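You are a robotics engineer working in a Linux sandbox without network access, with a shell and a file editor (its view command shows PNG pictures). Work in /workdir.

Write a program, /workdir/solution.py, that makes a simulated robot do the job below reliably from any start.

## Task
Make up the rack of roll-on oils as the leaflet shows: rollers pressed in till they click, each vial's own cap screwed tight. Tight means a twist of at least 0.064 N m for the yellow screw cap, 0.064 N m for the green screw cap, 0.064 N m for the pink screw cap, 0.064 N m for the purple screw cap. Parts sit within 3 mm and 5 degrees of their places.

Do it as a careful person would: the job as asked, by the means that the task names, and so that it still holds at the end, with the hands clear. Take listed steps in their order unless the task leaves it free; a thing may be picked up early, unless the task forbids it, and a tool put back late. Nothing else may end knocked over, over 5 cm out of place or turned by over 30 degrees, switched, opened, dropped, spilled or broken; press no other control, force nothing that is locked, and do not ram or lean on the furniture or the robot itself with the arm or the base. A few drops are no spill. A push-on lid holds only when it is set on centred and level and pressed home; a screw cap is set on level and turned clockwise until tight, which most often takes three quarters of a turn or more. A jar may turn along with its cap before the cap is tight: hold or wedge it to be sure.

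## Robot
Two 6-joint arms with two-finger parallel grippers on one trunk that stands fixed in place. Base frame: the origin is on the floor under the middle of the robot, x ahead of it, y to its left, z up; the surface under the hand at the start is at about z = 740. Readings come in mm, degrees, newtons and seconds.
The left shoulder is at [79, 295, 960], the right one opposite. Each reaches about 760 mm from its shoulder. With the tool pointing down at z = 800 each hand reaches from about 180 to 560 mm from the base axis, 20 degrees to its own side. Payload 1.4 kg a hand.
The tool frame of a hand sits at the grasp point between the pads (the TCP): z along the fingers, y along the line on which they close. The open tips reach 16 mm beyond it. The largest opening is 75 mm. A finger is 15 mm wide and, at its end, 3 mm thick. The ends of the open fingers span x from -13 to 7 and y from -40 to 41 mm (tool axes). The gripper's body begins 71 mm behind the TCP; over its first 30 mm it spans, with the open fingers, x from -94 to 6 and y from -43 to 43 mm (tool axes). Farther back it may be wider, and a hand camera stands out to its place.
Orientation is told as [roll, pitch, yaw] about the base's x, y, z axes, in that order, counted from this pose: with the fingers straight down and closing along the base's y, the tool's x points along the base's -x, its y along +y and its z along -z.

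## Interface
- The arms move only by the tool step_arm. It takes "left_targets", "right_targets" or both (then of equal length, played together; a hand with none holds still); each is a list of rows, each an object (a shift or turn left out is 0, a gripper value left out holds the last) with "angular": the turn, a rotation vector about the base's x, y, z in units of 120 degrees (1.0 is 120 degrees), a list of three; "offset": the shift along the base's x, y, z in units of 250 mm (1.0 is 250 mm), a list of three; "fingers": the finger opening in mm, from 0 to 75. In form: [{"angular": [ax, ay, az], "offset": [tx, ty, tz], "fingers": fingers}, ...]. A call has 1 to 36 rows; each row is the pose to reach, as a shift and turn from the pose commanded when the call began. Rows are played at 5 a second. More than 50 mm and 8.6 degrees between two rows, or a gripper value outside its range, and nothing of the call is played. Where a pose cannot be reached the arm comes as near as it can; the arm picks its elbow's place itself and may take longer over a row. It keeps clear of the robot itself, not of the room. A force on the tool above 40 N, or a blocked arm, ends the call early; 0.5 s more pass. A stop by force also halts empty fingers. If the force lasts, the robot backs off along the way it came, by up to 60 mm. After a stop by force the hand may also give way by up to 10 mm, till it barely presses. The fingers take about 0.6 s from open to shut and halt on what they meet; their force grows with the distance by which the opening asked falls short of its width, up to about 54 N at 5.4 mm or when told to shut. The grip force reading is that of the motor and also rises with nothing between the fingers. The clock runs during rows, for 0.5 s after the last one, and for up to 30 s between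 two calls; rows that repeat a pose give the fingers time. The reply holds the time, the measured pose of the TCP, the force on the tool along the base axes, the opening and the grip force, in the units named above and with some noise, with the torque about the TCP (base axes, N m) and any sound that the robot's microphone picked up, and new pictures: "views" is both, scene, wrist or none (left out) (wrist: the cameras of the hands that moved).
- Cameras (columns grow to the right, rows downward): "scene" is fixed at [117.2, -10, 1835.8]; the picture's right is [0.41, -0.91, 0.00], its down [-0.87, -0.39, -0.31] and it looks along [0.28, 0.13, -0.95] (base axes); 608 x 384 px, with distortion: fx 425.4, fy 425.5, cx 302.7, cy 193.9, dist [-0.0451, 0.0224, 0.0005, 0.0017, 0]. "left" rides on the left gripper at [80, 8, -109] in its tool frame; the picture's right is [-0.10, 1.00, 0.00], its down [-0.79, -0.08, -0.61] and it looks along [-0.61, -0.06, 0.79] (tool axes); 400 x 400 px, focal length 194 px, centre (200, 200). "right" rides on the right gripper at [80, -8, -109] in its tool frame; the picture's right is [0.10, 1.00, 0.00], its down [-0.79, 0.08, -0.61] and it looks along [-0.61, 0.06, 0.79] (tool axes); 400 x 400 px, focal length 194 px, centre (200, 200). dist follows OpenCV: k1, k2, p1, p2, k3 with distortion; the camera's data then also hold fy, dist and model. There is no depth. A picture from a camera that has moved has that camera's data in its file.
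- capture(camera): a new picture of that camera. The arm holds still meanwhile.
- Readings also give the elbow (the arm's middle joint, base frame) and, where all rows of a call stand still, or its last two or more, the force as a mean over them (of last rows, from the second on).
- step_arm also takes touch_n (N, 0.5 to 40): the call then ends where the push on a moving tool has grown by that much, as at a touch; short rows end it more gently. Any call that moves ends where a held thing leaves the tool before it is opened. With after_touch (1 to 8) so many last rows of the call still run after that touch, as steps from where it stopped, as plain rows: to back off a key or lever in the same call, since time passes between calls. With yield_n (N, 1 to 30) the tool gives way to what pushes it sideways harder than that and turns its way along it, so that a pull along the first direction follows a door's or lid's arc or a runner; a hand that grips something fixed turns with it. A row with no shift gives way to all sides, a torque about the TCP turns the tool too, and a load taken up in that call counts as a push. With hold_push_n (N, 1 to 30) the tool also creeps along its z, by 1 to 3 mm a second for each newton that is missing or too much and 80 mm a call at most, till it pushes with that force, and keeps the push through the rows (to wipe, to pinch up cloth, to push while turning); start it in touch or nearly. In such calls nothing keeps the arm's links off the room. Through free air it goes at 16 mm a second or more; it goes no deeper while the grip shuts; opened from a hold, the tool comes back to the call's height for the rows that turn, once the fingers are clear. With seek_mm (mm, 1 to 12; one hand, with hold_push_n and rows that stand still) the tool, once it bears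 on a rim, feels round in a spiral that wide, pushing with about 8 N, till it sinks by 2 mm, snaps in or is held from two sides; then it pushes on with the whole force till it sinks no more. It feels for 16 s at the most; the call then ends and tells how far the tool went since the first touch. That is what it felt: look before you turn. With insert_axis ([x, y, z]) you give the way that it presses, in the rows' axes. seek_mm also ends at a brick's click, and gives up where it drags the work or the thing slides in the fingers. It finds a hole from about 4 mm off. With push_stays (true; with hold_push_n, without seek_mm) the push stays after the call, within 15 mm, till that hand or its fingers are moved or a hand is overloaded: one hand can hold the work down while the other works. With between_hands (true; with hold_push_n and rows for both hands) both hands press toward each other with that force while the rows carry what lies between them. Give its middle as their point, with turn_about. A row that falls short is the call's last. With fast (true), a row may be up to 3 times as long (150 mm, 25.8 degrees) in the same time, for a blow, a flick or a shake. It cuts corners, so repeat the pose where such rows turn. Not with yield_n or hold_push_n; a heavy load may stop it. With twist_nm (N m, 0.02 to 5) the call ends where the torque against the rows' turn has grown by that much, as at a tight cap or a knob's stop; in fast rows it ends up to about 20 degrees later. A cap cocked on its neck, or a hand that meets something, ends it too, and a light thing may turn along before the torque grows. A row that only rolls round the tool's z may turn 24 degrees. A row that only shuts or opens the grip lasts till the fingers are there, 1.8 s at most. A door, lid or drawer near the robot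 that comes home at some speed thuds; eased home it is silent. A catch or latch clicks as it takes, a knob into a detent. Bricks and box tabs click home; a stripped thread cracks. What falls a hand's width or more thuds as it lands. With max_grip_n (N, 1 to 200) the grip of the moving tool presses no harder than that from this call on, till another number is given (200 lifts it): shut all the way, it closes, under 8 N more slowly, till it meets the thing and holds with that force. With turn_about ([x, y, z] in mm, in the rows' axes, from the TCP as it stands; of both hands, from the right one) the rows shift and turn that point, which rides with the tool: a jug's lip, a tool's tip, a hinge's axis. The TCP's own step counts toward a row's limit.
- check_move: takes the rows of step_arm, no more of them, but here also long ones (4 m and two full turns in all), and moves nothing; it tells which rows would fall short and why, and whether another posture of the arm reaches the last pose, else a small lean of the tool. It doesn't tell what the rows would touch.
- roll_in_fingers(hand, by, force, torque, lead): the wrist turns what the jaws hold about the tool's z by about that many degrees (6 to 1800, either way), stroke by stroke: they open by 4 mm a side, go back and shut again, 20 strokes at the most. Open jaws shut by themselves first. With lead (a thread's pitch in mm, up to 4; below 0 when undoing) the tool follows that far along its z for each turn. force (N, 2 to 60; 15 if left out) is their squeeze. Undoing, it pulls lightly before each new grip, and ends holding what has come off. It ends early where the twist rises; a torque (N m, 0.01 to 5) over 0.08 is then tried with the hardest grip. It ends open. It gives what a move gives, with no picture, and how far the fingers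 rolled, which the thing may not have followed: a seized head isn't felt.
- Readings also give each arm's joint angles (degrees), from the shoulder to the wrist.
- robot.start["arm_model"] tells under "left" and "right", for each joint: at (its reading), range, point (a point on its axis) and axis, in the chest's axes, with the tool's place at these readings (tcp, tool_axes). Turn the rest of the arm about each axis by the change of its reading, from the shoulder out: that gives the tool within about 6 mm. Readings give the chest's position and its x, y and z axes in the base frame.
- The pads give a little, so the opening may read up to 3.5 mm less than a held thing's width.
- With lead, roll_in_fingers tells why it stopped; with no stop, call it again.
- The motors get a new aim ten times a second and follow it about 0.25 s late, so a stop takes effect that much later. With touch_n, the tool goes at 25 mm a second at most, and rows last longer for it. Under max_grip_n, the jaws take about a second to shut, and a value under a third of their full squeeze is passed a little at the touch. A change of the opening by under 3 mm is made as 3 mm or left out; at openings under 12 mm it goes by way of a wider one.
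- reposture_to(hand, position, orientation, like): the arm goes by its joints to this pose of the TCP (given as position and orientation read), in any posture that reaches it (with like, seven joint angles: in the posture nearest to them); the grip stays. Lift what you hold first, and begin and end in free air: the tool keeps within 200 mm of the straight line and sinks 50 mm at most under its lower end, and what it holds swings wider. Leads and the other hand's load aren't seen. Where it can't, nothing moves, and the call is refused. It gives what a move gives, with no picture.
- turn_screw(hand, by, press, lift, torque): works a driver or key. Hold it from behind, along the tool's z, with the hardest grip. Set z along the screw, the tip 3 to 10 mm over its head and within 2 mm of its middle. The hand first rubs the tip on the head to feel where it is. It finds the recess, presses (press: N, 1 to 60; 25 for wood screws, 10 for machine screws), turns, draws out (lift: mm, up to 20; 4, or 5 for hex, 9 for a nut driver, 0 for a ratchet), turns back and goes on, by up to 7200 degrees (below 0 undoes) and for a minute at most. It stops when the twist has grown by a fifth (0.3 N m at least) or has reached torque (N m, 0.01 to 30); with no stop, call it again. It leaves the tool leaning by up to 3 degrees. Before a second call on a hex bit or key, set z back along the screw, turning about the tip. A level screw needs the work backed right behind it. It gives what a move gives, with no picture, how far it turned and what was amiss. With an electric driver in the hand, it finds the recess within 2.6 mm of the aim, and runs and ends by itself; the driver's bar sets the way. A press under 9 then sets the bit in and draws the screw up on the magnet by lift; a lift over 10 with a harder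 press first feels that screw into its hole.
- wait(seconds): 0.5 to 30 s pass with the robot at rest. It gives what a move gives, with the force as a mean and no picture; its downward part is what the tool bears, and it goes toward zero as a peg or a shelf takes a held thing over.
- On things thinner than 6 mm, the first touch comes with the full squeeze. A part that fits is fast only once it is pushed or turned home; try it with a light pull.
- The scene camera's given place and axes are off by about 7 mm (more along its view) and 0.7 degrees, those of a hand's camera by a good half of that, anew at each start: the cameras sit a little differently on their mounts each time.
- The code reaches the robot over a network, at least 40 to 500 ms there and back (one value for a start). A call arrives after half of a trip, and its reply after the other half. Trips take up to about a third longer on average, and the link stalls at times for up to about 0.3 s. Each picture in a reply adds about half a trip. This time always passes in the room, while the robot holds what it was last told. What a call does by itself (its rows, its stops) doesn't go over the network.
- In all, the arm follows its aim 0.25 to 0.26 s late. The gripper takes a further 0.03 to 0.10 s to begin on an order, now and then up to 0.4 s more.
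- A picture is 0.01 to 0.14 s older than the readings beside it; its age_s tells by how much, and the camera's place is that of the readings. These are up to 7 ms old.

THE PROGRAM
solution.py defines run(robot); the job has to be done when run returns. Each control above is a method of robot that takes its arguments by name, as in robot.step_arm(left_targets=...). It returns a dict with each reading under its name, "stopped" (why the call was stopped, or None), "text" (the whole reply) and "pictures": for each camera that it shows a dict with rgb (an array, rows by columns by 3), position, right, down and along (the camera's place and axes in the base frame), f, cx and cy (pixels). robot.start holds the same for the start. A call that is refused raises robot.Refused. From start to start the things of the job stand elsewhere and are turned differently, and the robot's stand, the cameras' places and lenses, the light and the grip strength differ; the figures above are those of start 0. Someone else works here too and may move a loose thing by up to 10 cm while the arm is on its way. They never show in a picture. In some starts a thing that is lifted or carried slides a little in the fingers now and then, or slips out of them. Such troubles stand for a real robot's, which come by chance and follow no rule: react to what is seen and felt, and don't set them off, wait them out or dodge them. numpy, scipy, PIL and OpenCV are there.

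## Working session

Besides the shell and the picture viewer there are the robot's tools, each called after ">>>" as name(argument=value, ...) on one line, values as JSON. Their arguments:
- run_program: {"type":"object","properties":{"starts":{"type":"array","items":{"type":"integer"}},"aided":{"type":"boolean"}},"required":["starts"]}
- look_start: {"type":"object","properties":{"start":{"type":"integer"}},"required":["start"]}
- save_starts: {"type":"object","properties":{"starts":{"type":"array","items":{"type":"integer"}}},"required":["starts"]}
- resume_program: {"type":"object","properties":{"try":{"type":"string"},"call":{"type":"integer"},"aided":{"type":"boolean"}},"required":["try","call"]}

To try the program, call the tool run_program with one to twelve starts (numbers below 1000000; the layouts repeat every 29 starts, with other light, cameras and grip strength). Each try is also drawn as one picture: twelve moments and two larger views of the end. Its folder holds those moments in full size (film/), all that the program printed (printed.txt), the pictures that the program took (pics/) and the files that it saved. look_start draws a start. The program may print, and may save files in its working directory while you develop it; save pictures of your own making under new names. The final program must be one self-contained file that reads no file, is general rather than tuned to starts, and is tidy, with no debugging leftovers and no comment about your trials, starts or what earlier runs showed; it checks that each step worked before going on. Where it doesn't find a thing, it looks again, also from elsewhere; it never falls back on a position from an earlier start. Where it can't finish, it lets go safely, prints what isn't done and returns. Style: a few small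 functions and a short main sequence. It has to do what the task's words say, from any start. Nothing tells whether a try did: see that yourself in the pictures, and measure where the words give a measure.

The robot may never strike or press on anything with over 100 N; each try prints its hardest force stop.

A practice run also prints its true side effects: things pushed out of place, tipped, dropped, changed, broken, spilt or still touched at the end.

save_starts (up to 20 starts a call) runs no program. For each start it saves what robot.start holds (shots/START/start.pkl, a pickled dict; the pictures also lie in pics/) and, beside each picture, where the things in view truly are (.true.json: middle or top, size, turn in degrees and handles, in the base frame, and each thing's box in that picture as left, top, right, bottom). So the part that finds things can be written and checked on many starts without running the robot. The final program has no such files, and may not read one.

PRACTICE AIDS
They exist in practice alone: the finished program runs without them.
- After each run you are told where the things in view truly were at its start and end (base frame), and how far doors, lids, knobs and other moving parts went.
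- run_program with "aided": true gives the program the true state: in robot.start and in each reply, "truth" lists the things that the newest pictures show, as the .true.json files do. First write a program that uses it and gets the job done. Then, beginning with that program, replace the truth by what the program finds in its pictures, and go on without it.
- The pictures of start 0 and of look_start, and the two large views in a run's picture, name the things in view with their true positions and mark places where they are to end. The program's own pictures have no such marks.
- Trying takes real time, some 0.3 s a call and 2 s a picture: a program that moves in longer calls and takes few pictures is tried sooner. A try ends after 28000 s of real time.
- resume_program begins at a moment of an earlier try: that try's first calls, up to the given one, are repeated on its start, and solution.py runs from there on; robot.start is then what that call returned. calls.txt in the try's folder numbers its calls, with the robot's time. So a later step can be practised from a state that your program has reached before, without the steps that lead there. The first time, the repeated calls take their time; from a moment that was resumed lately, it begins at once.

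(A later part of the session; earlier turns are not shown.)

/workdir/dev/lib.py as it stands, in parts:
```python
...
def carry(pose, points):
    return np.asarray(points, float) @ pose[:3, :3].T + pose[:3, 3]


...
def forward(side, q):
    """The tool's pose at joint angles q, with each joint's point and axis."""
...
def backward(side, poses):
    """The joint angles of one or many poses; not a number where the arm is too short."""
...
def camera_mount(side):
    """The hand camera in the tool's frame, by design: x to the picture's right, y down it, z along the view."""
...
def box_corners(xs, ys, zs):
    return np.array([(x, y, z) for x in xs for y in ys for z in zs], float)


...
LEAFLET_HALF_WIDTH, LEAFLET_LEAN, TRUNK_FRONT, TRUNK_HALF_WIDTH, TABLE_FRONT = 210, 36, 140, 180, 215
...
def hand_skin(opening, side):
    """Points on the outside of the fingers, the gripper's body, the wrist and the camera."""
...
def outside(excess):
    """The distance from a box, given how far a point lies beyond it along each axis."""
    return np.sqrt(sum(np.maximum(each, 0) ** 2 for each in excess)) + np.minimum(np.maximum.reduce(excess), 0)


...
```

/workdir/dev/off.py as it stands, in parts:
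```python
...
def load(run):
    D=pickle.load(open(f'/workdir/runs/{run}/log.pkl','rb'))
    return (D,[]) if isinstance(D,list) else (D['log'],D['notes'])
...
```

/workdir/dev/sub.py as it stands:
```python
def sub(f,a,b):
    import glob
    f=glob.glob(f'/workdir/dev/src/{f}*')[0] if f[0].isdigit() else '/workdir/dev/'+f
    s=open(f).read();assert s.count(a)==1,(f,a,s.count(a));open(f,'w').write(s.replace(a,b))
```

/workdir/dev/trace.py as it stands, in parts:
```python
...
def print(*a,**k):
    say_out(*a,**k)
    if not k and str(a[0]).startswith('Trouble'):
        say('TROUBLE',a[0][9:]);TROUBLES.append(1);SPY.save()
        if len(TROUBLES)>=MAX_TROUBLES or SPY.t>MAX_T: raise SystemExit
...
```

```bash
cd /workdir/dev; cat src/40_*.py
```

```text
# ---------------------------------------------------------------- calibration

# Mean and spread of what makes the tool and its camera lie elsewhere than the motors say.
ARM_TERMS = {'zero': ([0] * 6, [0.7, 0.8, 0.8, 4, 2.5, 4]),
             'sag': ([0, 0.1, 0.05, 0.6, 0.5, 0], [0.001, 0.15, 0.15, 0.3, 0.3, 0.001]),
             'play': ([0] * 6, [0.12, 0.07, 0.07, 0.12, 0.12, 0.12]),
             'stand': ([0, 0, -2, 0, -0.95, 0], [2, 3, 3, 0.2, 0.3, 0.001]),
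             'tip': ([0] * 3, [1, 1, 3]),
             'mount': ([0] * 6, [4, 4, 5, 0.3, 0.3, 0.3])}
STAND_PER_WRIST_ZERO = 4.6
UNKNOWN_PLACE = (30.0, 30.0, 8.0)


@dataclass
class Edges:
    """Points on a thing's edges, in its own frame, with their direction and the way to the layer's side."""
    owner: str
    layer: str
    points: np.ndarray
    along: np.ndarray
    toward: np.ndarray


def straight_edges(owner, layer, segments, spacing):
    """Edges along segments, each given as start, end and the way to the layer's side."""
    rows = []
    for start, end, toward in segments:
        count = max(1, int(np.linalg.norm(end - start) / spacing))
        rows += [(start + (end - start) * (k + 0.5) / count, unit(end - start), toward) for k in range(count)]
    return Edges(owner, layer, *np.array(rows, float).transpose(1, 0, 2))


def box_edges(name, eye, plate_seated):
    """Where a box meets the board's colour, as seen from a point in the box's frame."""
    length, width, foot, top = BOXES[name]
    corners = np.array([(length, width, 0), (-length, width, 0), (-length, -width, 0), (length, -width, 0)], float)
    outward = np.array([(0, 1, 0), (-1, 0, 0), (0, -1, 0), (1, 0, 0)], float)
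    ahead = ((eye - corners) * outward).sum(1)
    faces_eye, segments = ahead > 0, []
    for k in range(4):
        level = UP * (foot if faces_eye[k] and name != 'board' else top)
        if name == 'base' and plate_seated:
            inset = (length, width, 0) @ np.abs(outward[k]) - (*BOXES['plate'][:2], 0) @ np.abs(outward[k])
            if -ahead[k] * (RACK_TOP - top) > inset * (eye[2] - top):
                level = UP * RACK_TOP - inset * outward[k]
        segments.append((corners[k] + level, corners[(k + 1) % 4] + level, outward[k] * (-1 if name == 'board' else 1)))
        if name != 'board' and faces_eye[k] != faces_eye[k - 1]:
            segments.append((corners[k] + UP * foot, corners[k] + UP * top, outward[k if faces_eye[k] else k - 1] * 1e-3
                             + outward[k - 1 if faces_eye[k] else k]))
    return straight_edges(name, 'board', segments, 9 if name == 'board' else 5)


def dot_edges(colour, eye):
    """The part of a coloured dot's rim that shows over the walls of the empty base."""
    outward = ring(12)
    points = np.array([SLOT_X[colour], 0, FLOOR_Z]) + DOT_RADIUS * outward
    at_rim = points + (eye - points) * (BOXES['base'][3] - FLOOR_Z) / (eye[2] - FLOOR_Z)
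    shown = (np.abs(at_rim[:, :2]) < (102, 20)).all(1)
    return Edges('base', colour, points[shown], np.cross(UP, outward)[shown], -outward[shown])


def finger_edges(opening):
    """The outline of the open fingers' ends, as their own camera sees it."""
    segments = []
    for sign, finger in zip((1, -1), finger_corners(opening, FINGER_DEPTH[:6]) + [0, 0, 0]):
        inward, gap = np.array([0.0, -sign, 0]), np.array([0, 0.3 * sign, 0])
        segments += [(a[1], b[1], inward) for a, b in zip(finger, finger[1:])]
        segments += [(a[3] + gap, b[3] + gap, -inward) for a, b in zip(finger, finger[1:])]
        segments += [(finger[0, 0] + gap, finger[0, 3] + gap, -inward), (finger[0, 0], finger[0, 1], -UP)]
    return straight_edges('tool', 'dark', segments, 2)


class Calibration:
    """A Kalman filter on both arms' errors and on the places of the boxes, fed with the edges in pictures."""

    def __init__(self):
        terms = {(side, name): term for side in HAND for name, term in ARM_TERMS.items()}
        terms.update({name: ([0, 0, 0], UNKNOWN_PLACE) for name in BOXES})
        ends = np.cumsum([len(mean) for mean, _ in terms.values()])
        self.index = {key: np.arange(end - len(terms[key][0]), end) for key, end in zip(terms, ends)}
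        self.state = np.concatenate([mean for mean, _ in terms.values()]).astype(float)
        root = np.diag(np.concatenate([spread for _, spread in terms.values()]))
        for side in HAND:
            root[self.index[side, 'stand'][0]] += STAND_PER_WRIST_ZERO * root[self.index[side, 'zero'][3]]
        self.covariance = root @ root.T
        self.last_q = {}
        self.boxes = set()
        self.plate_seated = False

    def stand(self, side, state):
        error = state[self.index[side, 'stand']]
        return shift(*shoulder(side) + error[:3]) @ turn(*error[3:]) @ shift(*-shoulder(side))

    def drift(self, side, poses, state=None):
        """The part of the joints' errors that acts like a shifted stand. It grows as the arm is stretched out."""
        small = self.stand(side, (self.state if state is None else state) / 1000)
        return np.nan_to_num(backward(side, small @ poses) - backward(side, poses)) * 1000

    def tool(self, side, q, levers=None, state=None):
        """The tool's true pose at the readings q."""
        state = self.state if state is None else state
        zero, play, sag, tip = (state[self.index[side, name]] for name in ('zero', 'play', 'sag', 'tip'))
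        q = q + zero + play + sag * (weight_levers(side, q) if levers is None else levers)
        return forward(side, q + self.drift(side, forward(side, q)[0], state))[0] @ shift(*tip)

    def mount(self, side, state=None):
        error = (self.state if state is None else state)[self.index[side, 'mount']]
        return shift(*error[:3]) @ turn(*error[3:]) @ camera_mount(side)

    def rough_readings(self, side, poses):
        poses = inverse(self.stand(side, self.state)) @ poses @ shift(*-self.state[self.index[side, 'tip']])
        return backward(side, poses) - self.state[self.index[side, 'zero']]

    def readings(self, side, pose):
        """The readings at which the tool truly has this pose."""
        aim = pose
        for _ in range(4):
            q = self.rough_readings(side, aim)
            if np.isnan(q).any():
                raise Trouble('a pose is out of reach')
            aim = pose @ inverse(self.tool(side, q)) @ aim
        return q

    def leeway(self, side, poses):
        """How many degrees each pose keeps from the nearest end of a joint and from a straight arm; below 0 out of reach."""
        true, read = backward(side, poses), self.rough_readings(side, poses)
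        room = np.minimum(np.minimum(true, read) - JOINT_LOW, JOINT_HIGH - np.maximum(true, read)).min(-1)
        bent = read[..., 2] - 22 - np.linalg.norm(self.state[self.index[side, 'stand']][:2])
        return np.nan_to_num(np.minimum(room, bent), nan=-90.0)

    def box(self, name, state=None):
        x, y, heading = (self.state if state is None else state)[self.index[name]]
        return shift(x, y) @ turn(z=heading)

    def set_box(self, name, place, spread=(5, 5, 2)):
        """Starts afresh with a box at x, y and heading."""
        index = self.index[name]
        self.state[index] = place
        self.covariance[index, :] = self.covariance[:, index] = 0
        self.covariance[index, index] = np.square(spread)
        self.boxes.add(name)

    def loosen(self, name, spread):
        self.covariance[self.index[name], self.index[name]] += np.square(spread)

    def moved(self, side, q):
        """The joints' play is forgotten as the arm moves on."""
        travel = np.abs(q - self.last_q.get(side, q + 90))
        kept = np.ones(len(self.state))
        index = self.index[side, 'play']
        kept[index] = np.exp(-travel / 2 - travel.max() / 30)
        self.state *= kept
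        self.covariance *= np.outer(kept, kept)
        self.covariance[index, index] += (1 - kept[index] ** 2) * np.square(ARM_TERMS['play'][1])
        self.last_q[side] = q

    def place(self, picture, margin=2):
        tool = self.tool(picture.side, picture.q, picture.levers)
        picture.place(tool, tool @ self.mount(picture.side), margin)

    def views(self, picture, owners, state):
        """The picture's camera in the frame of each owner."""
        mount = self.mount(picture.side, state)
        camera = self.tool(picture.side, picture.q, picture.levers, state) @ mount
        return {owner: mount if owner == 'tool' else inverse(self.box(owner, state)) @ camera for owner in owners}

    def match(self, picture, owners, span):
        """For each owner: its edge points that were found in the picture, their pixels and normals."""
        views, matches = self.views(picture, owners, self.state), []
        for owner, view in views.items():
            eye = view[:3, 3]
            groups = [finger_edges(picture.opening) if owner == 'tool' else box_edges(owner, eye, self.plate_seated)]
            if owner == 'base' and not self.plate_seated:
                groups += [dot_edges(colour, eye) for colour in COLOURS]
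            for edges in groups:
                pixels = project(view, edges.points)
                shown = ((pixels > 4) & (pixels < PIXELS - 5)).all(1)
                if shown.sum() < 2:
                    continue
                points, pixels = edges.points[shown], pixels[shown]
                normals = unit(project(view, points + 0.1 * edges.along[shown]) - pixels) @ [[0, -1], [1, 0]]
                normals *= np.sign(((project(view, points + 0.1 * edges.toward[shown]) - pixels) * normals).sum(1))[:, None]
                found, sound = find_edges(picture, picture.layers[edges.layer], pixels, normals, span)
                if owner != 'tool':
                    sound &= sample(picture.free, found) > 0.99
                matches.append((owner, points[sound], found[sound], normals[sound]))
        return matches

    def misfit(self, picture, matches, state):
        views = self.views(picture, {owner for owner, *_ in matches}, state)
        return np.concatenate([np.zeros(0)] + [((project(views[owner], points) - found) * normals).sum(1)
                                               for owner, points, found, normals in matches])

    def solve(self, prior, measures, scale):
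        """One robust Gauss-Newton step on measures, each a function of the state and the indices that it uses."""
        information = np.linalg.inv(self.covariance)
        gradient = information @ (self.state - prior)
        for measure, used in measures:
            misfit = measure(self.state)
            slopes = np.array([measure(self.state + 1e-3 * np.eye(len(self.state))[k]) - misfit for k in used]) * 1e3
            weighted = slopes / (1 + (misfit / scale) ** 2) ** 2 / (2 * scale) ** 2
            information[np.ix_(used, used)] += weighted @ slopes.T
            gradient[used] += weighted @ misfit
        self.state = self.state - np.linalg.solve(information, gradient)
        return np.linalg.inv(information)

    def used(self, side, owners):
        return np.concatenate([self.index[side, name] for name in ARM_TERMS] + [self.index[o] for o in owners if o != 'tool'])

    def learn(self, picture, owners, spans=(6, 3, 2)):
        """Takes in a picture. Tells for each box how many edge points fit along its sides and at its ends."""
        self.moved(picture.side, picture.q)
        prior = self.state.copy()
        for span in spans:
            self.place(picture, int(span / 2) + 2)
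            matches = self.match(picture, owners, span)
            measure = (lambda state: self.misfit(picture, matches, state), self.used(picture.side, owners))
            covariance = self.solve(prior, [measure], span / 3)
        self.covariance = (covariance + covariance.T) / 2
        self.place(picture)
        support = {name: np.zeros(2) for name in BOXES}
        for match in matches:
            if match[0] in BOXES:
                at_end = np.abs(match[1][np.abs(self.misfit(picture, [match], self.state)) < 1, 0]) > BOXES[match[0]][0] - 8
                support[match[0]] += (~at_end).sum(), at_end.sum()
        return support

    def find_board(self, pictures):
        """A first rough calibration that lays the green area's outline in all pictures on one rectangle."""
        for picture in pictures:
            self.place(picture, 12)
        green, wood = (mosaic(pictures, BOARD_Z, layer) for layer in ('board', 'wood'))
        place, score = best_place([(green - wood, patch(340, 120)), (wood - green, patch(380, 160) - patch(340, 120))],
                                  range(-105, -74, 3))
        if score < 0.5:
            raise Trouble('the board is not in view')
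        self.set_box('board', place, UNKNOWN_PLACE)
        outlines = [board_outline(picture, self.box('board')) for picture in pictures]

        def off_outline(picture, outline):
            def measure(state):
                points = on_level(self.views(picture, ['board'], state)['board'], outline, BOARD_Z)
                return (np.abs(points[:, :2]) - BOXES['board'][:2]).max(1)
            return measure, self.used(picture.side, ['board'])

        prior = self.state.copy()
        for scale in (40, 25, 15, 8, 5, 3, 2):
            self.solve(prior, [off_outline(p, o) for p, o in zip(pictures, outlines)], scale)


def board_outline(picture, board):
    """Pixels on the outer border of the board's colour."""
    green = cv2.morphologyEx(((picture.layers['board'] > 0.5) * picture.free).astype(np.uint8), cv2.MORPH_OPEN, np.ones((5, 5)))
    contours = [c[:, 0] for c in cv2.findContours(green, cv2.RETR_EXTERNAL, cv2.CHAIN_APPROX_NONE)[0] if cv2.contourArea(c) > 400]
    view = inverse(board) @ picture.camera
    contours = [c for c in contours if (np.abs(on_level(view, c, BOARD_Z)[:, :2]) < (400, 180)).all(1).mean() > 0.8]
    if not contours:
        return np.zeros((0, 2))
    pixels = np.concatenate(contours)
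    hull = np.zeros_like(green)
    paint(hull, pixels)
    outer = grow(1 - hull, 2) * (1 - grow(np.pad(1 - picture.free[1:-1, 1:-1], 1, constant_values=1), 4))
    return pixels[outer[pixels[:, 1], pixels[:, 0]] > 0][::4].astype(float)


# ---------------------------------------------------------------- finding the boxes

CELL = 3.0
GRID = np.stack(np.meshgrid(np.arange(180, 800, CELL), np.arange(-560, 700, CELL)), -1)


def mosaic(pictures, z, layer):
    """A layer as it would look from above if all lay at the height z; near and steep views count most."""
    points = np.dstack([GRID, np.full(GRID.shape[:2], z)])
    total, weights = 0, 0.02
    for picture in pictures:
        pixels = project(picture.camera, points)
        weight = sample(picture.free, pixels) * unit(picture.camera[:3, 3] - points)[..., 2] ** 4
        total, weights = total + weight * sample(picture.layers[layer], pixels), weights + weight
    return (total / weights).astype(np.float32)


def patch(half_length, half_width, x=0.0):
    """A rectangle on a square grid, with its length along the columns."""
    along, across = np.meshgrid(*[np.arange(-135, 136) * CELL] * 2)
    return (ramp(np.abs(along - x) - half_length, 1.5, -1.5) * ramp(np.abs(across) - half_width, 1.5, -1.5)).astype(np.float32)


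def best_place(pairs, headings, allowed=True):
    """The x, y and heading at which mosaics have the highest means over their patches, and the sum of these means."""
    reach = 1 + int(max(np.hypot(*(np.argwhere(shape) - 135).T).max() for _, shape in pairs))
    best = (None, -np.inf)
    for heading in headings:
        matrix = cv2.getRotationMatrix2D((135, 135), -heading, 1) + [[0, 0, reach - 135]] * 2
        score = sum(cv2.filter2D(image, -1, cv2.warpAffine(shape, matrix, (2 * reach + 1,) * 2) / shape.sum(),
                                 borderType=cv2.BORDER_CONSTANT) for image, shape in pairs)
        cell = np.unravel_index(np.argmax(np.where(allowed, score, -9)), score.shape)
        if score[cell] > best[1]:
            best = ((*GRID[cell], heading), score[cell])
    return best


def search_box(calibration, name, pictures):
    """The rough place of the base, the plate or the block, and how well the pictures agree with it."""
    length, width, foot, top = BOXES[name]
    level = 0.4 * foot + 0.6 * top
    green, own = mosaic(pictures, level, 'board'), mosaic(pictures, level, 'plate' if name == 'plate' else 'wood')
    pairs = [(own - green, patch(length, width)), (0.5 * green - 0.5 * own, patch(length + 14, width + 14) - patch(length + 3, width + 3))]
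    headings = np.arange(0, 180, 4)
    if name == 'base' and calibration.plate_seated:
        pairs.append((mosaic(pictures, RACK_TOP, 'plate'), patch(*BOXES['plate'][:2])))
        headings = headings - 88 + calibration.state[calibration.index['base'][2]]
    elif name == 'base':
        pairs += [(0.5 * mosaic(pictures, FLOOR_Z, colour), patch(10, 10, x)) for colour, x in SLOT_X.items()]
        headings = np.arange(0, 360, 4)
    on_board = carry(inverse(calibration.box('board')), np.dstack([GRID, GRID[..., 0]]))
    allowed = (np.abs(on_board[..., :2]) < ((290, 100) if name == 'block' else (350, 140))).all(-1)
    if calibration.plate_seated:
        allowed &= np.linalg.norm(GRID - calibration.box(name)[:2, 3], axis=-1) < 125
    return best_place(pairs, headings, allowed)


def search_leaflet(pictures):
    """The frame of the leaflet's foot, with y toward its back."""
    white, wood = (mosaic(pictures, TABLE_Z + 2, layer) for layer in ('white', 'wood'))
    behind, before = (np.roll(patch(LEAFLET_HALF_WIDTH, 12), rows, 0) for rows in (4, -4))
    x, y, heading = best_place([(white - wood, behind), (wood - white, before)], np.arange(-110, -69, 1.5), GRID[..., 0] > 600)[0]
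    return shift(x, y) @ turn(z=heading)
```

```bash
cd /workdir/dev; python3 build.py >/dev/null 2>&1; cat build.py; cat > t62.py <<'E'
import pickle,re,collections,numpy as np
from lib import *
D=pickle.load(open('../runs/025_start5/checks.pkl','rb'))
np.set_printoptions(precision=0,suppress=True,linewidth=200)
rows=[]
for s,p,t in D:
    q=backward(s,p);tool,J=forward(s,q)
    cam=(p@camera_mount(s))[:3,3]
    sk=carry(p,hand_skin(75,s))
    k=sk[:,0].argmin()
    m=re.search(r'short by (\d+)',t)
    rows.append((s,bool(m),int(m.group(1)) if m else 0,cam,J[4,0],sk[k],q,J[3,0]))
bad=[r for r in rows if r[1]]
for r in sorted(bad,key=lambda r:r[2]): print(r[0],r[2],'cam',r[3],'wr',r[4],'min',r[5],'q',r[6])
print('good nearest')
for r in sorted([r for r in rows if not r[1] and abs(r[5][1])<110],key=lambda r:r[5][0])[:25]: print(r[0],r[2],'cam',r[3],'wr',r[4],'min',r[5],'q',r[6])
E
python3 t62.py
```

```text
import sys,glob,os
src=''.join(open(f).read() for f in sorted(glob.glob('/workdir/dev/src/[0-9]*.py')))
open('/workdir/dev/lib.py','w').write(src)
if len(sys.argv)>1:
    extra='' if sys.argv[1]=='final' else ''.join('\n\n'+open('/workdir/dev/'+f).read() for f in ['devhooks.py']+sys.argv[1:])
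    head='' if sys.argv[1]=='final' else "import os\nos.environ['OMP_NUM_THREADS']=os.environ['OPENBLAS_NUM_THREADS']='1'\n"
    open('/workdir/solution.py','w').write(head+src.rstrip()+'\n'+extra)
-1 4 cam [167.   3. 867.] wr [ 183.   26. 1001.] min [ 134.   19. 1000.] q [ 69.  18. 127. -14. 114.  19.]
-1 4 cam [ 124. -332.  886.] wr [ 137. -309. 1020.] min [  89. -318. 1019.] q [ -7. -68. 168.  36.  52. -33.]
-1 4 cam [286. -64. 999.] wr [175.   9. 964.] min [127.  13. 973.] q [ 70.  29. 113.  51. 128. -69.]
1 7 cam [280. -70. 863.] wr [ 242. -168.  951.] min [ 162. -222.  869.] q [ 69.  58.  63.  46.  80. -37.]
-1 7 cam [ 165. -272.  859.] wr [ 197. -233.  986.] min [ 136. -279.  847.] q [ 26. -26. 168.  -5.  79. -11.]
1 11 cam [276.  94. 892.] wr [228. -12. 964.] min [149. -49. 872.] q [ 62.  29. 112.  34.  85. -48.]
1 11 cam [240.   9. 903.] wr [ 199. -115.  863.] min [147. -72. 756.] q [ 71.  69.  66.  82. 111. -26.]
1 14 cam [133. -29. 857.] wr [230. -15. 951.] min [102. -16. 858.] q [ 62.  31. 112.  31. 109.  74.]
-1 14 cam [174.  72. 850.] wr [223.  44. 975.] min [142.  72. 841.] q [ 65.  36.  97.  57. 130. 107.]
1 16 cam [123. 131. 850.] wr [222. 128. 944.] min [ 94. 115. 850.] q [ 47.  11. 146.  10. 105.  48.]
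-1 16 cam [163. 201. 862.] wr [194. 207. 995.] min [139. 185. 878.] q [ 75.  63.  44.  59. 141.  72.]
1 17 cam [130.  54. 849.] wr [223.  87. 944.] min [ 98.  60. 850.] q [ 53.  18. 136.  22. 109.  76.]
1 17 cam [161. 107. 835.] wr [190. 113. 968.] min [132. 113. 821.] q [ 55.   5. 145.  21. 143.  79.]
-1 17 cam [160. -54. 839.] wr [188. -45. 972.] min [134. -37. 852.] q [ 63.  12. 139.  -3. 135.  48.]
-1 18 cam [159.  -0. 873.] wr [211.  81. 970.] min [130. -15. 872.] q [ 68.  35. 101.  24.  95.  15.]
-1 19 cam [179. 195. 850.] wr [240. 162. 968.] min [147. 193. 844.] q [ 69.  64.  47.  78. 124. 106.]
1 20 cam [115. 269. 863.] wr [181. 252. 981.] min [ 85. 258. 854.] q [ 22. -33. 170.   7.  98.  12.]
1 21 cam [247. 227. 984.] wr [183. 108. 964.] min [133. 145. 854.] q [ 57.  13. 137.  49. 118. -53.]
1 21 cam [172. 169. 837.] wr [240. 184. 954.] min [141. 180. 830.] q [ 33.   3. 154.  -0. 117.  46.]
-1 21 cam [ 261. -115.  889.] wr [209.   6. 926.] min [140.  16. 820.] q [ 64.  35. 114.  38.  97. -46.]
-1 21 cam [ 270. -182.  957.] wr [ 159. -109.  924.] min [ 111. -104.  935.] q [ 63.  16. 146.  25. 128. -78.]
1 22 cam [180. 303. 810.] wr [218. 252. 931.] min [150. 313. 800.] q [ 17.   1. 170. -25.  73. -24.]
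1 22 cam [242. 228. 972.] wr [178. 117. 926.] min [135. 112. 950.] q [ 57.  22. 140.  45. 127. -50.]
-1 22 cam [ 257. -240.  940.] wr [ 179. -133.  902.] min [ 136. -112.  911.] q [ 54.  23. 146.  28. 127. -62.]
-1 23 cam [193. -22. 794.] wr [200.  21. 924.] min [155.  78. 819.] q [ 66.  32. 129. -28.  87.  -3.]
1 24 cam [176. 202. 824.] wr [210. 195. 956.] min [151. 187. 808.] q [ 35.  -5. 167. -27. 117.  25.]
-1 24 cam [ 180. -145.  843.] wr [ 225. -228.  942.] min [ 151. -129.  843.] q [ 24.   4. 156.  21. 112.  90.]
-1 27 cam [152.  63. 837.] wr [181.  58. 971.] min [123.  55. 823.] q [ 71.  36.  99.  54. 143. 101.]
-1 30 cam [110. -99. 836.] wr [ 203. -105.  936.] min [  81. -114.  835.] q [ 54.  14. 145.  10. 110.  60.]
-1 33 cam [158. 143. 853.] wr [220. 188. 966.] min [126. 140. 847.] q [ 72.  57.  63.  35. 110.  37.]
1 34 cam [125.  98. 812.] wr [162. 105. 944.] min [ 96. 107. 800.] q [ 62.  10. 148.  18. 140.  83.]
-1 36 cam [170. -86. 831.] wr [193. -23. 950.] min [ 144. -104.  822.] q [ 64.  20. 136. -12.  91.   1.]
-1 36 cam [132. -24. 824.] wr [202. -43. 939.] min [100. -33. 819.] q [ 61.  23. 130.  22. 123.  80.]
-1 39 cam [302. -40. 891.] wr [209.  42. 947.] min [130.  33. 848.] q [ 66.  35. 106.  39.  90. -69.]
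1 41 cam [238.  77. 907.] wr [147. -20. 878.] min [101. -36. 890.] q [ 75.  45. 111.  47. 119. -48.]
1 41 cam [285.  93. 913.] wr [170.  32. 956.] min [105.  65. 852.] q [ 68.  20. 128.  32.  96. -81.]
1 44 cam [173. 100. 779.] wr [206.  93. 912.] min [148.  85. 764.] q [ 55.  21. 150. -27. 130.  43.]
1 46 cam [163.  32. 829.] wr [203. -27. 945.] min [133.  45. 821.] q [ 66.  28. 123.  -4.  99.  14.]
1 52 cam [290. 302. 875.] wr [199. 221. 937.] min [118. 226. 840.] q [  30.    1.  160.   19.   88. -105.]
1 55 cam [ 138. -197.  833.] wr [ 189. -174.  958.] min [ 106. -194.  824.] q [ 75.  66.  47.  82. 129. 113.]
1 77 cam [ 160. -146.  822.] wr [ 203. -174.  948.] min [ 129. -148.  810.] q [ 73.  52.  77.  19. 121.  40.]
-1 77 cam [ 86.  39. 792.] wr [118.  47. 924.] min [ 61.  53. 776.] q [ 81.  33. 118.  16. 141.  74.]
1 110 cam [101. -95. 779.] wr [ 130. -110.  911.] min [  73. -106.  792.] q [ 80.  43. 104.   6. 137.  56.]
good nearest
-1 0 cam [102. -93. 915.] wr [ 145.  -80. 1044.] min [ 74. -82. 901.] q [ 69. -10. 139.  24. 130.  52.]
1 0 cam [118.  55. 922.] wr [ 194.   34. 1033.] min [ 86.  46. 917.] q [ 63.   7. 125.  29. 114.  50.]
-1 0 cam [ 239. -144. 1022.] wr [135. -60. 991.] min [  88.  -52. 1003.] q [ 73.  12. 130.  56. 124. -60.]
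-1 0 cam [120.  45. 941.] wr [ 211.   41. 1043.] min [ 91.  29. 940.] q [ 66.  24. 100.  49. 113.  72.]
1 0 cam [119.  28. 880.] wr [ 139.   24. 1015.] min [ 91.  39. 895.] q [ 74.  10. 125.  41. 147.  85.]
-1 0 cam [125. -78. 884.] wr [ 147.  -80. 1019.] min [ 96. -82. 899.] q [ 68.   3. 133.  53. 146. 100.]
-1 0 cam [140.  44. 876.] wr [234.  86. 967.] min [108.  48. 877.] q [ 66.  40.  94.  35. 102.  45.]
-1 0 cam [273. -68. 998.] wr [ 167.   18. 1015.] min [112. -16. 906.] q [ 71.  22. 109.  56. 106. -65.]
-1 0 cam [142. -41. 927.] wr [ 199.  -27. 1051.] min [113. -30. 917.] q [ 63.   6. 123.  27. 123.  49.]
-1 0 cam [151.  20. 935.] wr [ 239.  -54. 1009.] min [119.  24. 941.] q [ 54.  15. 120.  46.  98.  98.]
1 0 cam [152. -49. 984.] wr [ 248.   -6. 1070.] min [119. -45. 988.] q [ 58.  21.  97.  61. 104.  87.]
1 0 cam [ 244.  218. 1004.] wr [ 188.   95. 1023.] min [124.  99. 914.] q [ 58.   4. 130.  56. 103. -52.]
1 0 cam [157.  56. 970.] wr [ 249.    7. 1058.] min [124.  54. 971.] q [ 57.  16. 107.  44.  99.  33.]
-1 0 cam [154.  48. 972.] wr [ 275.   25. 1032.] min [125.  35. 982.] q [57. 30. 93. 57. 91. 71.]
-1 0 cam [276. -49. 970.] wr [ 197.   55. 1008.] min [126.  50. 903.] q [ 69.  31.  97.  57.  97. -54.]
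-1 0 cam [ 240.  -84. 1005.] wr [179.  36. 987.] min [126.   2. 877.] q [ 71.  34.  99.  71. 111. -38.]
-1 0 cam [159. 103. 877.] wr [250. 180. 944.] min [127.  98. 884.] q [68. 67. 47. 62. 93. 32.]
1 0 cam [159.   0. 965.] wr [ 261.  -71. 1022.] min [128.   2. 974.] q [62. 37. 83. 59. 90. 30.]
-1 0 cam [164. -87. 868.] wr [ 234. -150.  966.] min [131. -81. 868.] q [ 41.   7. 143.  29. 111.  87.]
-1 0 cam [160. -39. 890.] wr [ 211.  -39. 1017.] min [133. -55. 880.] q [ 60.   9. 126.  25. 130.  62.]
1 0 cam [164.  12. 935.] wr [ 224.  -72. 1024.] min [134.  26. 936.] q [66. 30. 96. 39. 94. 15.]
1 0 cam [167. 101. 922.] wr [ 266.   64. 1009.] min [135.  96. 924.] q [ 49.  14. 122.  31.  98.  32.]
1 0 cam [169.  49. 962.] wr [ 254.  111. 1049.] min [136.  46. 965.] q [ 44.   4. 123.  51. 105.  85.]
1 0 cam [172. -18. 910.] wr [ 245.  -75. 1010.] min [139. -14. 908.] q [ 64.  33.  95.  32. 101.  29.]
1 0 cam [332. 142. 951.] wr [ 229.   89. 1024.] min [143. 108. 933.] q [ 51.   7. 126.  48.  82. -97.]
```

```bash
cd /workdir/dev; cat > t62.py <<'E'
import pickle,re,collections,numpy as np
from lib import *
D=pickle.load(open('../runs/025_start5/checks.pkl','rb'))
np.set_printoptions(precision=0,suppress=True,linewidth=200)
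S=np.array([carry(p,hand_skin(75,s)) for s,p,t in D]);bad=np.array(['short' in t for s,p,t in D])
short=np.array([int((re.search(r'short by (\d+)',t) or [0,0])[1]) for s,p,t in D])
res=[]
for X in range(100,200,5):
  for Z in range(800,1000,10):
    d=outside([S[...,0]-X,S[...,2]-Z]).min(1)
    th=d[bad].max();res.append(((d[~bad]<th).sum(),X,Z,th))
for r in sorted(res)[:8]: print(r)
_,X,Z,th=sorted(res)[0]
for X,Z in ((X,Z),(150,860),(160,880)):
  d=outside([S[...,0]-X,S[...,2]-Z]);k=d.argmin(1);d=d.min(1)
  print(X,Z,'bad',np.sort(d[bad])[::-1][:14]);print('good',np.sort(d[~bad])[:40])
  for i in np.argsort(-d*bad)[:5]: print(D[i][0],round(d[i]),short[i],S[i,k[i]],backward(*D[i][:2]))
E
python3 t62.py
```

```text
(np.int64(15), 165, 870, np.float64(-0.5454792748898853))
(np.int64(15), 175, 880, np.float64(-10.545479274889885))
(np.int64(15), 185, 890, np.float64(-20.545479274889885))
(np.int64(15), 195, 900, np.float64(-30.545479274889885))
(np.int64(17), 160, 870, np.float64(2.150583371749633))
(np.int64(17), 170, 880, np.float64(-7.849416628250367))
(np.int64(17), 180, 890, np.float64(-17.849416628250367))
(np.int64(17), 190, 900, np.float64(-27.849416628250367))
165 870 bad [ -1.  -1.  -5.  -7. -10. -12. -14. -14. -15. -16. -17. -18. -18. -20.]
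good [-18. -15.  -9.  -8.  -8.  -8.  -8.  -7.  -5.  -4.  -4.  -4.  -2.  -1.  -1.  -0.  -0.   0.   0.   1.   1.   2.   2.   2.   2.   2.   3.   3.   3.   4.   4.   5.   5.   6.   6.   6.   7.   8.   8.
   8.]
-1 2 0 [167. 157. 833.] [ 68.  58.  62.  31. 117.  40.]
-1 44 0 [ 209. -179.  788.] [ 21.  27. 124.  49.  86.  11.]
-1 24 0 [ 188. -190.  876.] [ 26.  -7. 141.  45.  70. -86.]
-1 -4 0 [110. -54. 866.] [ 68.   3. 133.  53. 146. 100.]
-1 44 0 [209. -18. 873.] [55. 48. 84. 38. 92. 13.]
150 860 bad [15. 10.  9.  8.  5.  1.  1.  0. -2. -2. -3. -3. -6. -6.]
good [-8. -3.  2.  2.  2.  4.  5.  6.  6.  7.  8. 10. 10. 11. 11. 11. 14. 14. 15. 15. 15. 15. 16. 16. 17. 17. 17. 17. 18. 18. 18. 19. 20. 20. 22. 22. 23. 23. 24. 24.]
1 15 7 [ 162. -222.  869.] [ 69.  58.  63.  46.  80. -37.]
1 10 11 [160. -29. 856.] [ 62.  29. 112.  34.  85. -48.]
-1 9 4 [  96. -337.  869.] [ -7. -68. 168.  36.  52. -33.]
-1 8 4 [158. -55. 855.] [ 70.  29. 113.  51. 128. -69.]
-1 5 23 [155.  78. 819.] [ 66.  32. 129. -28.  87.  -3.]
160 880 bad [  2.  -2.  -5.  -8.  -9.  -9. -10. -11. -12. -13. -13. -16. -18. -18.]
good [-20. -18. -18. -18. -15. -14. -13. -10. -10.  -9.  -9.  -9.  -5.  -4.  -3.  -3.  -3.  -2.  -2.  -0.   0.   1.   1.   2.   3.   3.   4.   4.   4.   4.   5.   6.   6.   6.   7.   7.   7.   7.   7.
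   8.]
1 2 7 [ 162. -222.  869.] [ 69.  58.  63.  46.  80. -37.]
-1 7 0 [167. 157. 833.] [ 68.  58.  62.  31. 117.  40.]
-1 49 0 [ 176. -216.  926.] [ 21.  27. 124.  49.  86.  11.]
-1 25 0 [ 183. -189.  889.] [ 26.  -7. 141.  45.  70. -86.]
-1 -14 0 [110. -54. 866.] [ 68.   3. 133.  53. 146. 100.]
```

View /workdir/start0/pics/000_scene.png

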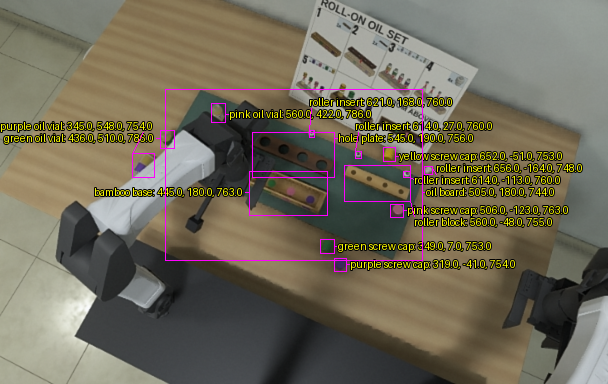

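```bash
cd /workdir/dev; cat > e1.py <<'E'
from sub import sub
sub('60_','LEAFLET_HALF_WIDTH, LEAFLET_LEAN, TRUNK_FRONT, TRUNK_HALF_WIDTH, TABLE_FRONT = 210, 36, 140, 180, 215','LEAFLET_HALF_WIDTH, LEAFLET_LEAN, TRUNK_FRONT, TRUNK_TOP, TABLE_FRONT = 210, 36, 172, 878, 215')
sub('60_','outside([points[:, 0] - TRUNK_FRONT, np.abs(points[:, 1]) - TRUNK_HALF_WIDTH])','outside([points[:, 0] - TRUNK_FRONT, points[:, 2] - TRUNK_TOP])')
sub('60_',"    sides = box_corners((-94, -44, 6), (-45, 0, 45), (-100,))\n","    sides = box_corners((-94, -44, 6), (-45, 0, 45), (-100,))\n    heel = box_corners((-94,), (-45, 0, 45), (-52,))\n")
sub('60_','body, sides, *wrist','body, sides, heel, *wrist')
sub('68_','for heading, lean, in','for heading, lean in')
E
python3 e1.py; python3 build.py; cat t34.py; grep -n "TRUNK\|TABLE_FRONT" src/*
```

```text
from t28 import *
F=pickle.load(open('found.pkl','rb'))
def found(n):
    c,room,P,T=survey(n);room.parts=[Part(*f) for f in F[n] if f[2] is not None];return c,room
if __name__=='__main__':
  for n in eval(sys.argv[1]):
    t0=time.time();out=[];c,room=found(n);B=c.box('base');sl=lambda col,z:B@shift(SLOT_X[col],0,z)
    def do(p,goal,but):
        s,bad=chain(room,p,goal,but,0)
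        if bad>5 or p.kind=='plate' and bad>3:out.append(s)
    do(Part('plate','plate',c.box('plate')@shift(z=749)),B@shift(z=LEDGE_Z),('base',));c.boxes.discard('plate');c.plate_seated=True
    V={p.colour:p for p in room.parts if p.kind=='vial'};R=dict(zip(COLOURS,[p for p in room.parts if p.kind=='roller']));C={p.colour:p for p in room.parts if p.kind=='cap'}
    for col in V:do(V[col],sl(col,755),('base',))
    for col in V:do(R[col],sl(col,823),(V[col],))
    for col in V:do(C[col],sl(col,822),(V[col],R.get(col)))
    print(n,n%29,round(time.time()-t0),'|'.join(out),flush=True)
src/60_room.py:6:LEAFLET_HALF_WIDTH, LEAFLET_LEAN, TRUNK_FRONT, TRUNK_TOP, TABLE_FRONT = 210, 36, 172, 878, 215
src/60_room.py:108:        distance = np.minimum(self.from_leaflet(points), outside([points[:, 0] - TRUNK_FRONT, points[:, 2] - TRUNK_TOP]))
src/65_parts.py:267:    heat *= (near_board & (room.from_leaflet(places) > 0) & (places[:, 0] > TABLE_FRONT)).reshape(heat.shape)
```

```bash
cd /workdir/dev; cat src/65_*.py
```

```text
# ---------------------------------------------------------------- finding the round parts

# Each kind's surface as turned stretches: their look, then radius and height at the start and at the end.
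SURFACES = {'vial': (('oil', 0, 2, 12.5, 2), ('oil', 12.5, 2, 12.5, 30.5), ('band', 14.6, 30.5, 14.6, 52.5), ('oil', 12.5, 51, 0, 51)),
            'cap': (('dim', 0, 0, 10.5, 0), ('plain', 10.5, 0, 12.9, 0), ('plain', 12.9, 0, 12.9, 29), ('plain', 12.9, 29, 0, 29)),
            'roller': (('plain', 0, 0, 6.4, 0), ('plain', 6.6, 0, 6.6, 8), ('plain', 6.6, 8, 8.4, 8), ('plain', 8.4, 8, 8.4, 16.5),
                       ('plain', 8.4, 16.5, 5, 18.5), ('dim', 4.6, 18.5, 3.3, 20.7), ('dim', 3.3, 20.7, 0, 22))}
WIDEST = {'vial': (14.6, 30.5, 52.5), 'cap': (12.9, 0, 29), 'roller': (8.4, 8, 16.5)}

# What shows as edges on the opaque kinds: circles, by radius and height, and the flanks of cylinders.
RIMS = {'cap': ((10.2, 0), (12.8, 0), (12.8, 29)), 'roller': ((5.8, 0), (6.4, 8), (8.5, 8), (8.5, 17.2), (5, 18))}
FLANKS = {'cap': ((0, 29, 12.8),), 'roller': ((0.5, 8, 6.4), (8, 17.2, 8.5))}

# How well pictures must agree with a part in the rack, with a loose part close by, and with one that is searched for.
IN_SEAT, COLOUR_SHARE = -0.25, 0.12
FAIR = {'vial': 0.1, 'cap': 0.15, 'roller': -0.1}
FOUND = {'vial': 0.55, 'cap': 0.5, 'roller': 0.4}

# The tilts at which each kind comes to rest, with the height of its middle above the ground.
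LEANING_VIAL = ((40, 37.7), (55, 33.1), (70, 26.3))
RESTS = {'vial': ((0, 37), (90, 14.5)), 'cap': ((0, 14.5), (90, 13), (180, 14.5)),
         'roller': ((0, 11), (90, 8.4), (135, 9.2), (180, 11))}


@cache
def surface(kind, pitch):
    """Points on a kind's surface, their outward normals with the length of their area, and their looks."""
    points, normals, looks = [], [], []
    for look, *ends in SURFACES[kind]:
        start, end = np.reshape(ends, (2, 2))
        count = int(np.linalg.norm(end - start) / pitch) + 1
        outward, up = (end - start)[::-1] * (1, -1) / count
        for k in range(count):
            radius, z = start + (end - start) * (k + 0.5) / count
            around = carry(turn(z=137.5 * k), ring(int(2 * np.pi * radius / pitch) + 4))
            points.append(around * radius + UP * z)
            normals.append((around * outward + UP * up) * 2 * np.pi * radius / len(around))
            looks += [look] * len(around)
    return np.concatenate(points).astype(np.float32), np.concatenate(normals).astype(np.float32), np.array(looks)


def in_view(kind, poses, picture, pitch):
    """For each pose and each point of a kind's surface: its pixel, and how many pixels it stands for."""
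    points, normals, _ = surface(kind, pitch)
    radius, foot, top = WIDEST[kind]
    views = (inverse(poses) @ picture.camera).astype(np.float32)
    rays = views[:, None, :3, 3] - points
    seen = -rays @ views[:, :3, :3]
    depth = np.maximum(seen[..., 2], 20)
    pixels = seen[..., :2] * (FOCAL / depth[..., None]) + CENTRE
    share = (np.clip(points[:, 2], foot, top) - points[:, 2]) / (rays[..., 2] + 1e-6)
    hidden = (share > 0) & (np.hypot(*(points[:, :2] + share[..., None] * rays[..., :2]).T).T < radius)
    return pixels, np.maximum((rays * normals).sum(2), 0) * FOCAL ** 2 / depth ** 3 * ~hidden * sample(picture.free, pixels)


def agreement(part, poses, pictures, pitch, lenient=False, shifts=0):
    """For each pose: by how many pixels the pictures' colours speak for a part there, and how many it would cover."""
    looks = surface(part.kind, pitch)[2]
    votes, area = np.zeros((2, len(poses)))
    for picture in pictures:
        pixels, weight = in_view(part.kind, poses, picture, pitch)
        pixels = pixels + shifts
        own = picture.layers[part.colour]
        layers = {**picture.layers, 'plain': own, 'dim': np.maximum(own, 0.8 * picture.layers['dark'])}
        shown = np.zeros_like(weight)
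        for look in set(looks):
            shown[:, looks == look] = sample(layers[look], pixels[:, looks == look])
        if lenient and part.kind == 'vial':
            shown = np.maximum(shown, 0.75 * sample(np.maximum(layers['pale'], layers['glare']), pixels))
        area += weight.sum(1)
        votes += (weight * (2 * shown - 1)).sum(1)
    return votes, area


def shows(part, pose, pictures):
    """How well the pictures agree with a part at a pose: about 1 if it is there, -1 if not."""
    pictures = best_views(pictures, carry(pose, UP * LENGTH[part.kind] / 2), 5)
    votes, area = np.ravel(agreement(part, pose[None], pictures, WIDEST[part.kind][0] / 8, lenient=True))
    return (votes - 10) / (area + 10)


def outline(kind, views):
    """The edges that show from each view: their pixels, and their course as a complex number, in pixels."""
    eyes, around = views[:, None, :3, 3], ring(28)
    pieces = [(around * radius + UP * z, np.cross(UP, around) * radius * 2 * np.pi / 28) for radius, z in RIMS[kind]]
    for foot, top, radius in FLANKS[kind]:
        heights, step = np.linspace(foot + 1, top - 1, int(top - foot) // 2, retstep=True)
        for sign in (1, -1):
            angle = np.arctan2(eyes[..., 1], eyes[..., 0]) + sign * np.arccos(radius / np.hypot(eyes[..., 0], eyes[..., 1]).clip(radius))
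            pieces.append((np.dstack([np.cos(angle), np.sin(angle), 0 * angle]) * radius + heights[:, None] * UP, UP * step))
    points, steps = (np.concatenate(each, 1) for each in zip(*(np.broadcast_arrays(*piece, eyes)[:2] for piece in pieces)))
    x, y, z = (points + unit(eyes - points) * np.reshape((1, 3, 6, 11), (4, 1, 1, 1))).T
    hidden = np.any([(np.hypot(x, y) < radius - 0.1) & (z > foot + 0.05) & (z < top - 0.05) for foot, top, radius in FLANKS[kind]], (0, 3)).T
    pixels = project(views, points)
    return pixels, (project(views, points + 0.1 * steps) - pixels) @ (10, 10j) * ~hidden


def cap_end(views, picture, shifts):
    """For each view of a cap: above 0 if the end that faces it looks as it should. Only the closed end is evenly lit."""
    height = views[:, 2, 3] - LENGTH['cap'] / 2
    disc = np.concatenate([ring(12) * radius for radius in (3, 6, 8.5)]) + UP * LENGTH['cap'] * (height > 0)[:, None, None]
    pixels = project(views, disc) + shifts
    facing = (np.abs(height) - LENGTH['cap'] / 2) / np.linalg.norm(views[:, :3, 3], axis=1)
    uneven = np.clip((sample(picture.light, pixels).std(1) - 0.09) / 0.025, -2, 1)
    return -np.sign(height) * uneven * ramp(facing, 0.15, 0.45) * sample(picture.clear, pixels).min(1)


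def evidence(part, poses, pictures, slack=0.0):
    """For each pose: how much the pictures speak for a part there, and how much they could. Each may be off by the slack.

    The glass of a vial counts by its colours alone, the other kinds mostly by their edges."""
    if part.kind == 'vial':
        return np.array(agreement(part, poses, pictures, 1.2))
    total = np.zeros((2, len(poses)))
    for picture in pictures:
        views = inverse(poses) @ picture.camera
        pixels, courses = outline(part.kind, views)
        scale = FOCAL / np.linalg.norm(views[0, :3, 3])
        shifts = 0.8 * combinations(*[np.arange(-int(slack * scale / 0.8), int(slack * scale / 0.8) + 1)] * 2)
        lengths = np.abs(courses) * sample(picture.clear, pixels)
        doubled = -np.exp(2j * np.angle(courses)) * lengths
        votes = np.einsum('pskc,cpk->ps', sample(picture.edges, pixels[:, None] + shifts[:, None]), [doubled.real, doubled.imag])
        best = shifts[votes.argmax(1), None]
        total += votes.max(1) - 0.55 * lengths.sum(1), lengths.sum(1)
        total += COLOUR_SHARE * np.array(agreement(part, poses, [picture], WIDEST[part.kind][0] / 5, shifts=best))
        if part.kind == 'cap' and slack:
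            total[0] += 20 * scale * cap_end(views, picture, best)
    return total


def likeness(room, part, pose, pictures):
    """How much the pictures look like a loose part at a pose that nothing else takes up."""
    middle = replace(part, pose=pose).middle
    if room.from_things(middle[None], (part, 'block'))[0] < 4:
        return -1.0
    if part.kind == 'vial':
        return shows(part, pose, pictures)
    votes, most = evidence(part, pose[None], best_views(pictures, middle, 5), 4)[:, 0]
    return (votes - 10) / (most + 10)


def band_colours(vial, pictures):
    """The share of a vial's band that shows each colour."""
    counts, area, band = np.zeros(len(COLOURS)), 30.0, surface('vial', 1.0)[2] == 'band'
    for picture in best_views(pictures, vial.middle, 8):
        pixels, weight = (each[0, band] for each in in_view('vial', vial.pose[None], picture, 1.0))
        counts += [weight @ sample(picture.layers[colour], pixels) for colour in COLOURS]
        area += weight.sum()
    return counts / area


def resting(room, kind, rest, places):
    """The poses of a part at rest, with its middle and heading at places."""
    (tilt, height), poses = rest, np.zeros((len(places), 4, 4))
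    cos, sin = np.cos(np.radians(places[:, 2])), np.sin(np.radians(places[:, 2]))
    poses[:, 0, 0], poses[:, 0, 1], poses[:, 1, 0], poses[:, 1, 1], poses[:, 2, 2], poses[:, 3, 3] = cos, -sin, sin, cos, 1, 1
    poses[:, :2, 3], poses[:, 2, 3] = places[:, :2], room.ground(places, WIDEST[kind][0]) + height
    return poses @ turn(y=tilt) @ shift(z=-LENGTH[kind] / 2)


def combinations(*values):
    return np.stack(np.meshgrid(*values, indexing='ij'), -1).reshape(-1, len(values)).astype(float)


def climb(score, start, steps, rounds):
    """Seeks the highest score near start, with ever shorter steps."""
    best, moves = np.array(start, float), combinations(*[(0, -step, step) if step else (0,) for step in steps])
    for _ in range(4 * rounds):
        k = np.argmax(score(best + moves))
        best += moves[k]
        if k == 0:
            moves, rounds = moves / 2, rounds - 1
        if rounds == 0:
            break
    return best


def best_views(pictures, point, count):
    """The pictures that show a point largest."""
    shown = [p for p in pictures if sample(p.clear, project(p.camera, point + 12 * ring(6))).mean() > 0.6]
    return sorted(shown, key=lambda p: np.linalg.norm(p.camera[:3, 3] - point))[:count]


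def fit_colours(room, part, rest, spot, pictures):
    """The middle and heading, near a spot, at which the colours speak most for a part at one of its rests."""
    turns = rest[0] % 180 > 0

    def score(places):
        return agreement(part, resting(room, part.kind, rest, places), pictures, WIDEST[part.kind][0] / 3.2)[0]

    places = combinations((-8, 0, 8), (-8, 0, 8), range(0, 360 if turns else 1, 20)) + (*spot[:2], 0)
    places[:, :2] -= 4.5 * turns * np.c_[np.cos(np.radians(places[:, 2])), np.sin(np.radians(places[:, 2]))]
    return climb(score, places[np.argmax(score(places))], (4, 4, 10 * turns), 2 if turns else 4)


def fit_vial(room, vial, spot, pictures):
    pitch, found = WIDEST['vial'][0] / 8, []
    for rest in RESTS['vial'] + (LEANING_VIAL if room.from_leaflet(np.r_[spot[:2], 790][None])[0] < 85 else ()):
        def score(places):
            return agreement(vial, resting(room, 'vial', rest, places), pictures, pitch)[0]

        rough, turns = fit_colours(room, vial, rest, spot, pictures), rest[0] > 0
        found += [resting(room, 'vial', rest, climb(score, rough + (0, 0, flip), (1.6, 1.6, 8 * turns), 4)[None])[0]
                  for flip in (0, 180)[:1 + turns]]
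    votes, area = agreement(vial, np.array(found), pictures, pitch)
    return found[np.argmax(votes / (area + 1) ** 0.7)]


def fit_at_rest(room, part, spot, pictures):
    """The pose at rest near a spot that the pictures speak for most."""
    pictures = best_views(pictures, spot, 6)
    if part.kind == 'vial':
        return fit_vial(room, part, spot, pictures)
    x, y, _ = fit_colours(room, part, RESTS[part.kind][0], spot, pictures)
    poses = np.concatenate([resting(room, part.kind, rest, combinations(x, y, range(0, 360 if rest[0] % 180 else 1, 12)))
                            for rest in RESTS[part.kind]])
    return poses[np.argmax(evidence(part, poses, pictures, 5.5)[0])]


def settle(part, pose, pictures):
    """A pose at rest, shifted and turned about the vertical to where the pictures speak for it most."""
    middle = carry(pose, UP * LENGTH[part.kind] / 2)

    def poses(moves):
        return np.array([shift(x, y) @ about(middle, turn(z=angle)) @ pose for x, y, angle in moves])

    def score(moves):
        return evidence(part, poses(moves), pictures)[0]

    near = combinations(*[(0,) if part.kind == 'vial' else np.arange(-6.4, 6.5, 0.8)] * 2, (0,))
    return poses([climb(score, near[np.argmax(score(near))], (0.8, 0.8, 4 * (abs(pose[2, 2]) < 0.99)), 3)])[0]


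def in_fingers(part, hold, picture):
    """How far a held part is seen to lie ahead of where it should, and by how much it is tilted there."""
    if part.kind == 'plate':
        return np.zeros(2)

    def score(moves):
        poses = np.array([picture.tool @ shift(x) @ about((0, 0, 8), turn(y=angle)) @ hold for x, angle in moves])
        return agreement(part, poses, [picture], WIDEST[part.kind][0] / 12)[0]

    return climb(score, (0, 0), (1.6, 6), 4)


def apart(room, part, pictures):
    """The pictures without what could be taken for a part: the base, the leaflet and other parts of like colour."""
    bodies = [room.corners('base')]
    if part.kind != 'vial':
        reach = LEAFLET_HALF_WIDTH + 5
        bodies.append(carry(room.leaflet @ shift(0, -3, TABLE_Z) @ turn(x=-LEAFLET_LEAN), box_corners((-reach, reach), (0,), (0, 120))))
    bodies += [carry(other.pose, other.skin()) for other in room.parts if other is not part and other.pose is not None
               and (other.colour == part.colour or 'vial' in (part.kind, other.kind))]
    return [picture.without(bodies) for picture in pictures]


def search_part(room, part, pictures):
    """A part's pose anywhere on the table, or None."""
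    def blurred(image, width):
        return cv2.GaussianBlur(image, (0, 0), width / CELL)

    places = np.dstack([GRID, np.full(GRID.shape[:2], 760)]).reshape(-1, 3)
    near_board = (np.abs(carry(inverse(room.calibration.box('board')), places)[:, :2]) < (490, 330)).all(1)
    pictures, radius = apart(room, part, pictures), WIDEST[part.kind][0]
    layer, levels = ('oil', (760, 785)) if part.kind == 'vial' else (part.colour, (758,))
    heat = np.max([blurred(image, 0.6 * radius) - blurred(image, 2 * radius) for image in (mosaic(pictures, z, layer) for z in levels)], 0)
    heat *= (near_board & (room.from_leaflet(places) > 0) & (places[:, 0] > TABLE_FRONT)).reshape(heat.shape)
    best = (FOUND[part.kind], None)
    for _ in range(3):
        spot, peak = places[np.argmax(heat)], heat.max()
        heat[np.linalg.norm(GRID - spot[:2], axis=-1) < 25] = 0
        pose = settle(part, fit_at_rest(room, part, spot, pictures), best_views(pictures, spot, 3))
        best = max(best, (likeness(room, part, pose, pictures) + peak, pose), key=lambda fit: fit[0])
        if best[0] > FOUND[part.kind] + 0.3:
            break
    return best[1]
```

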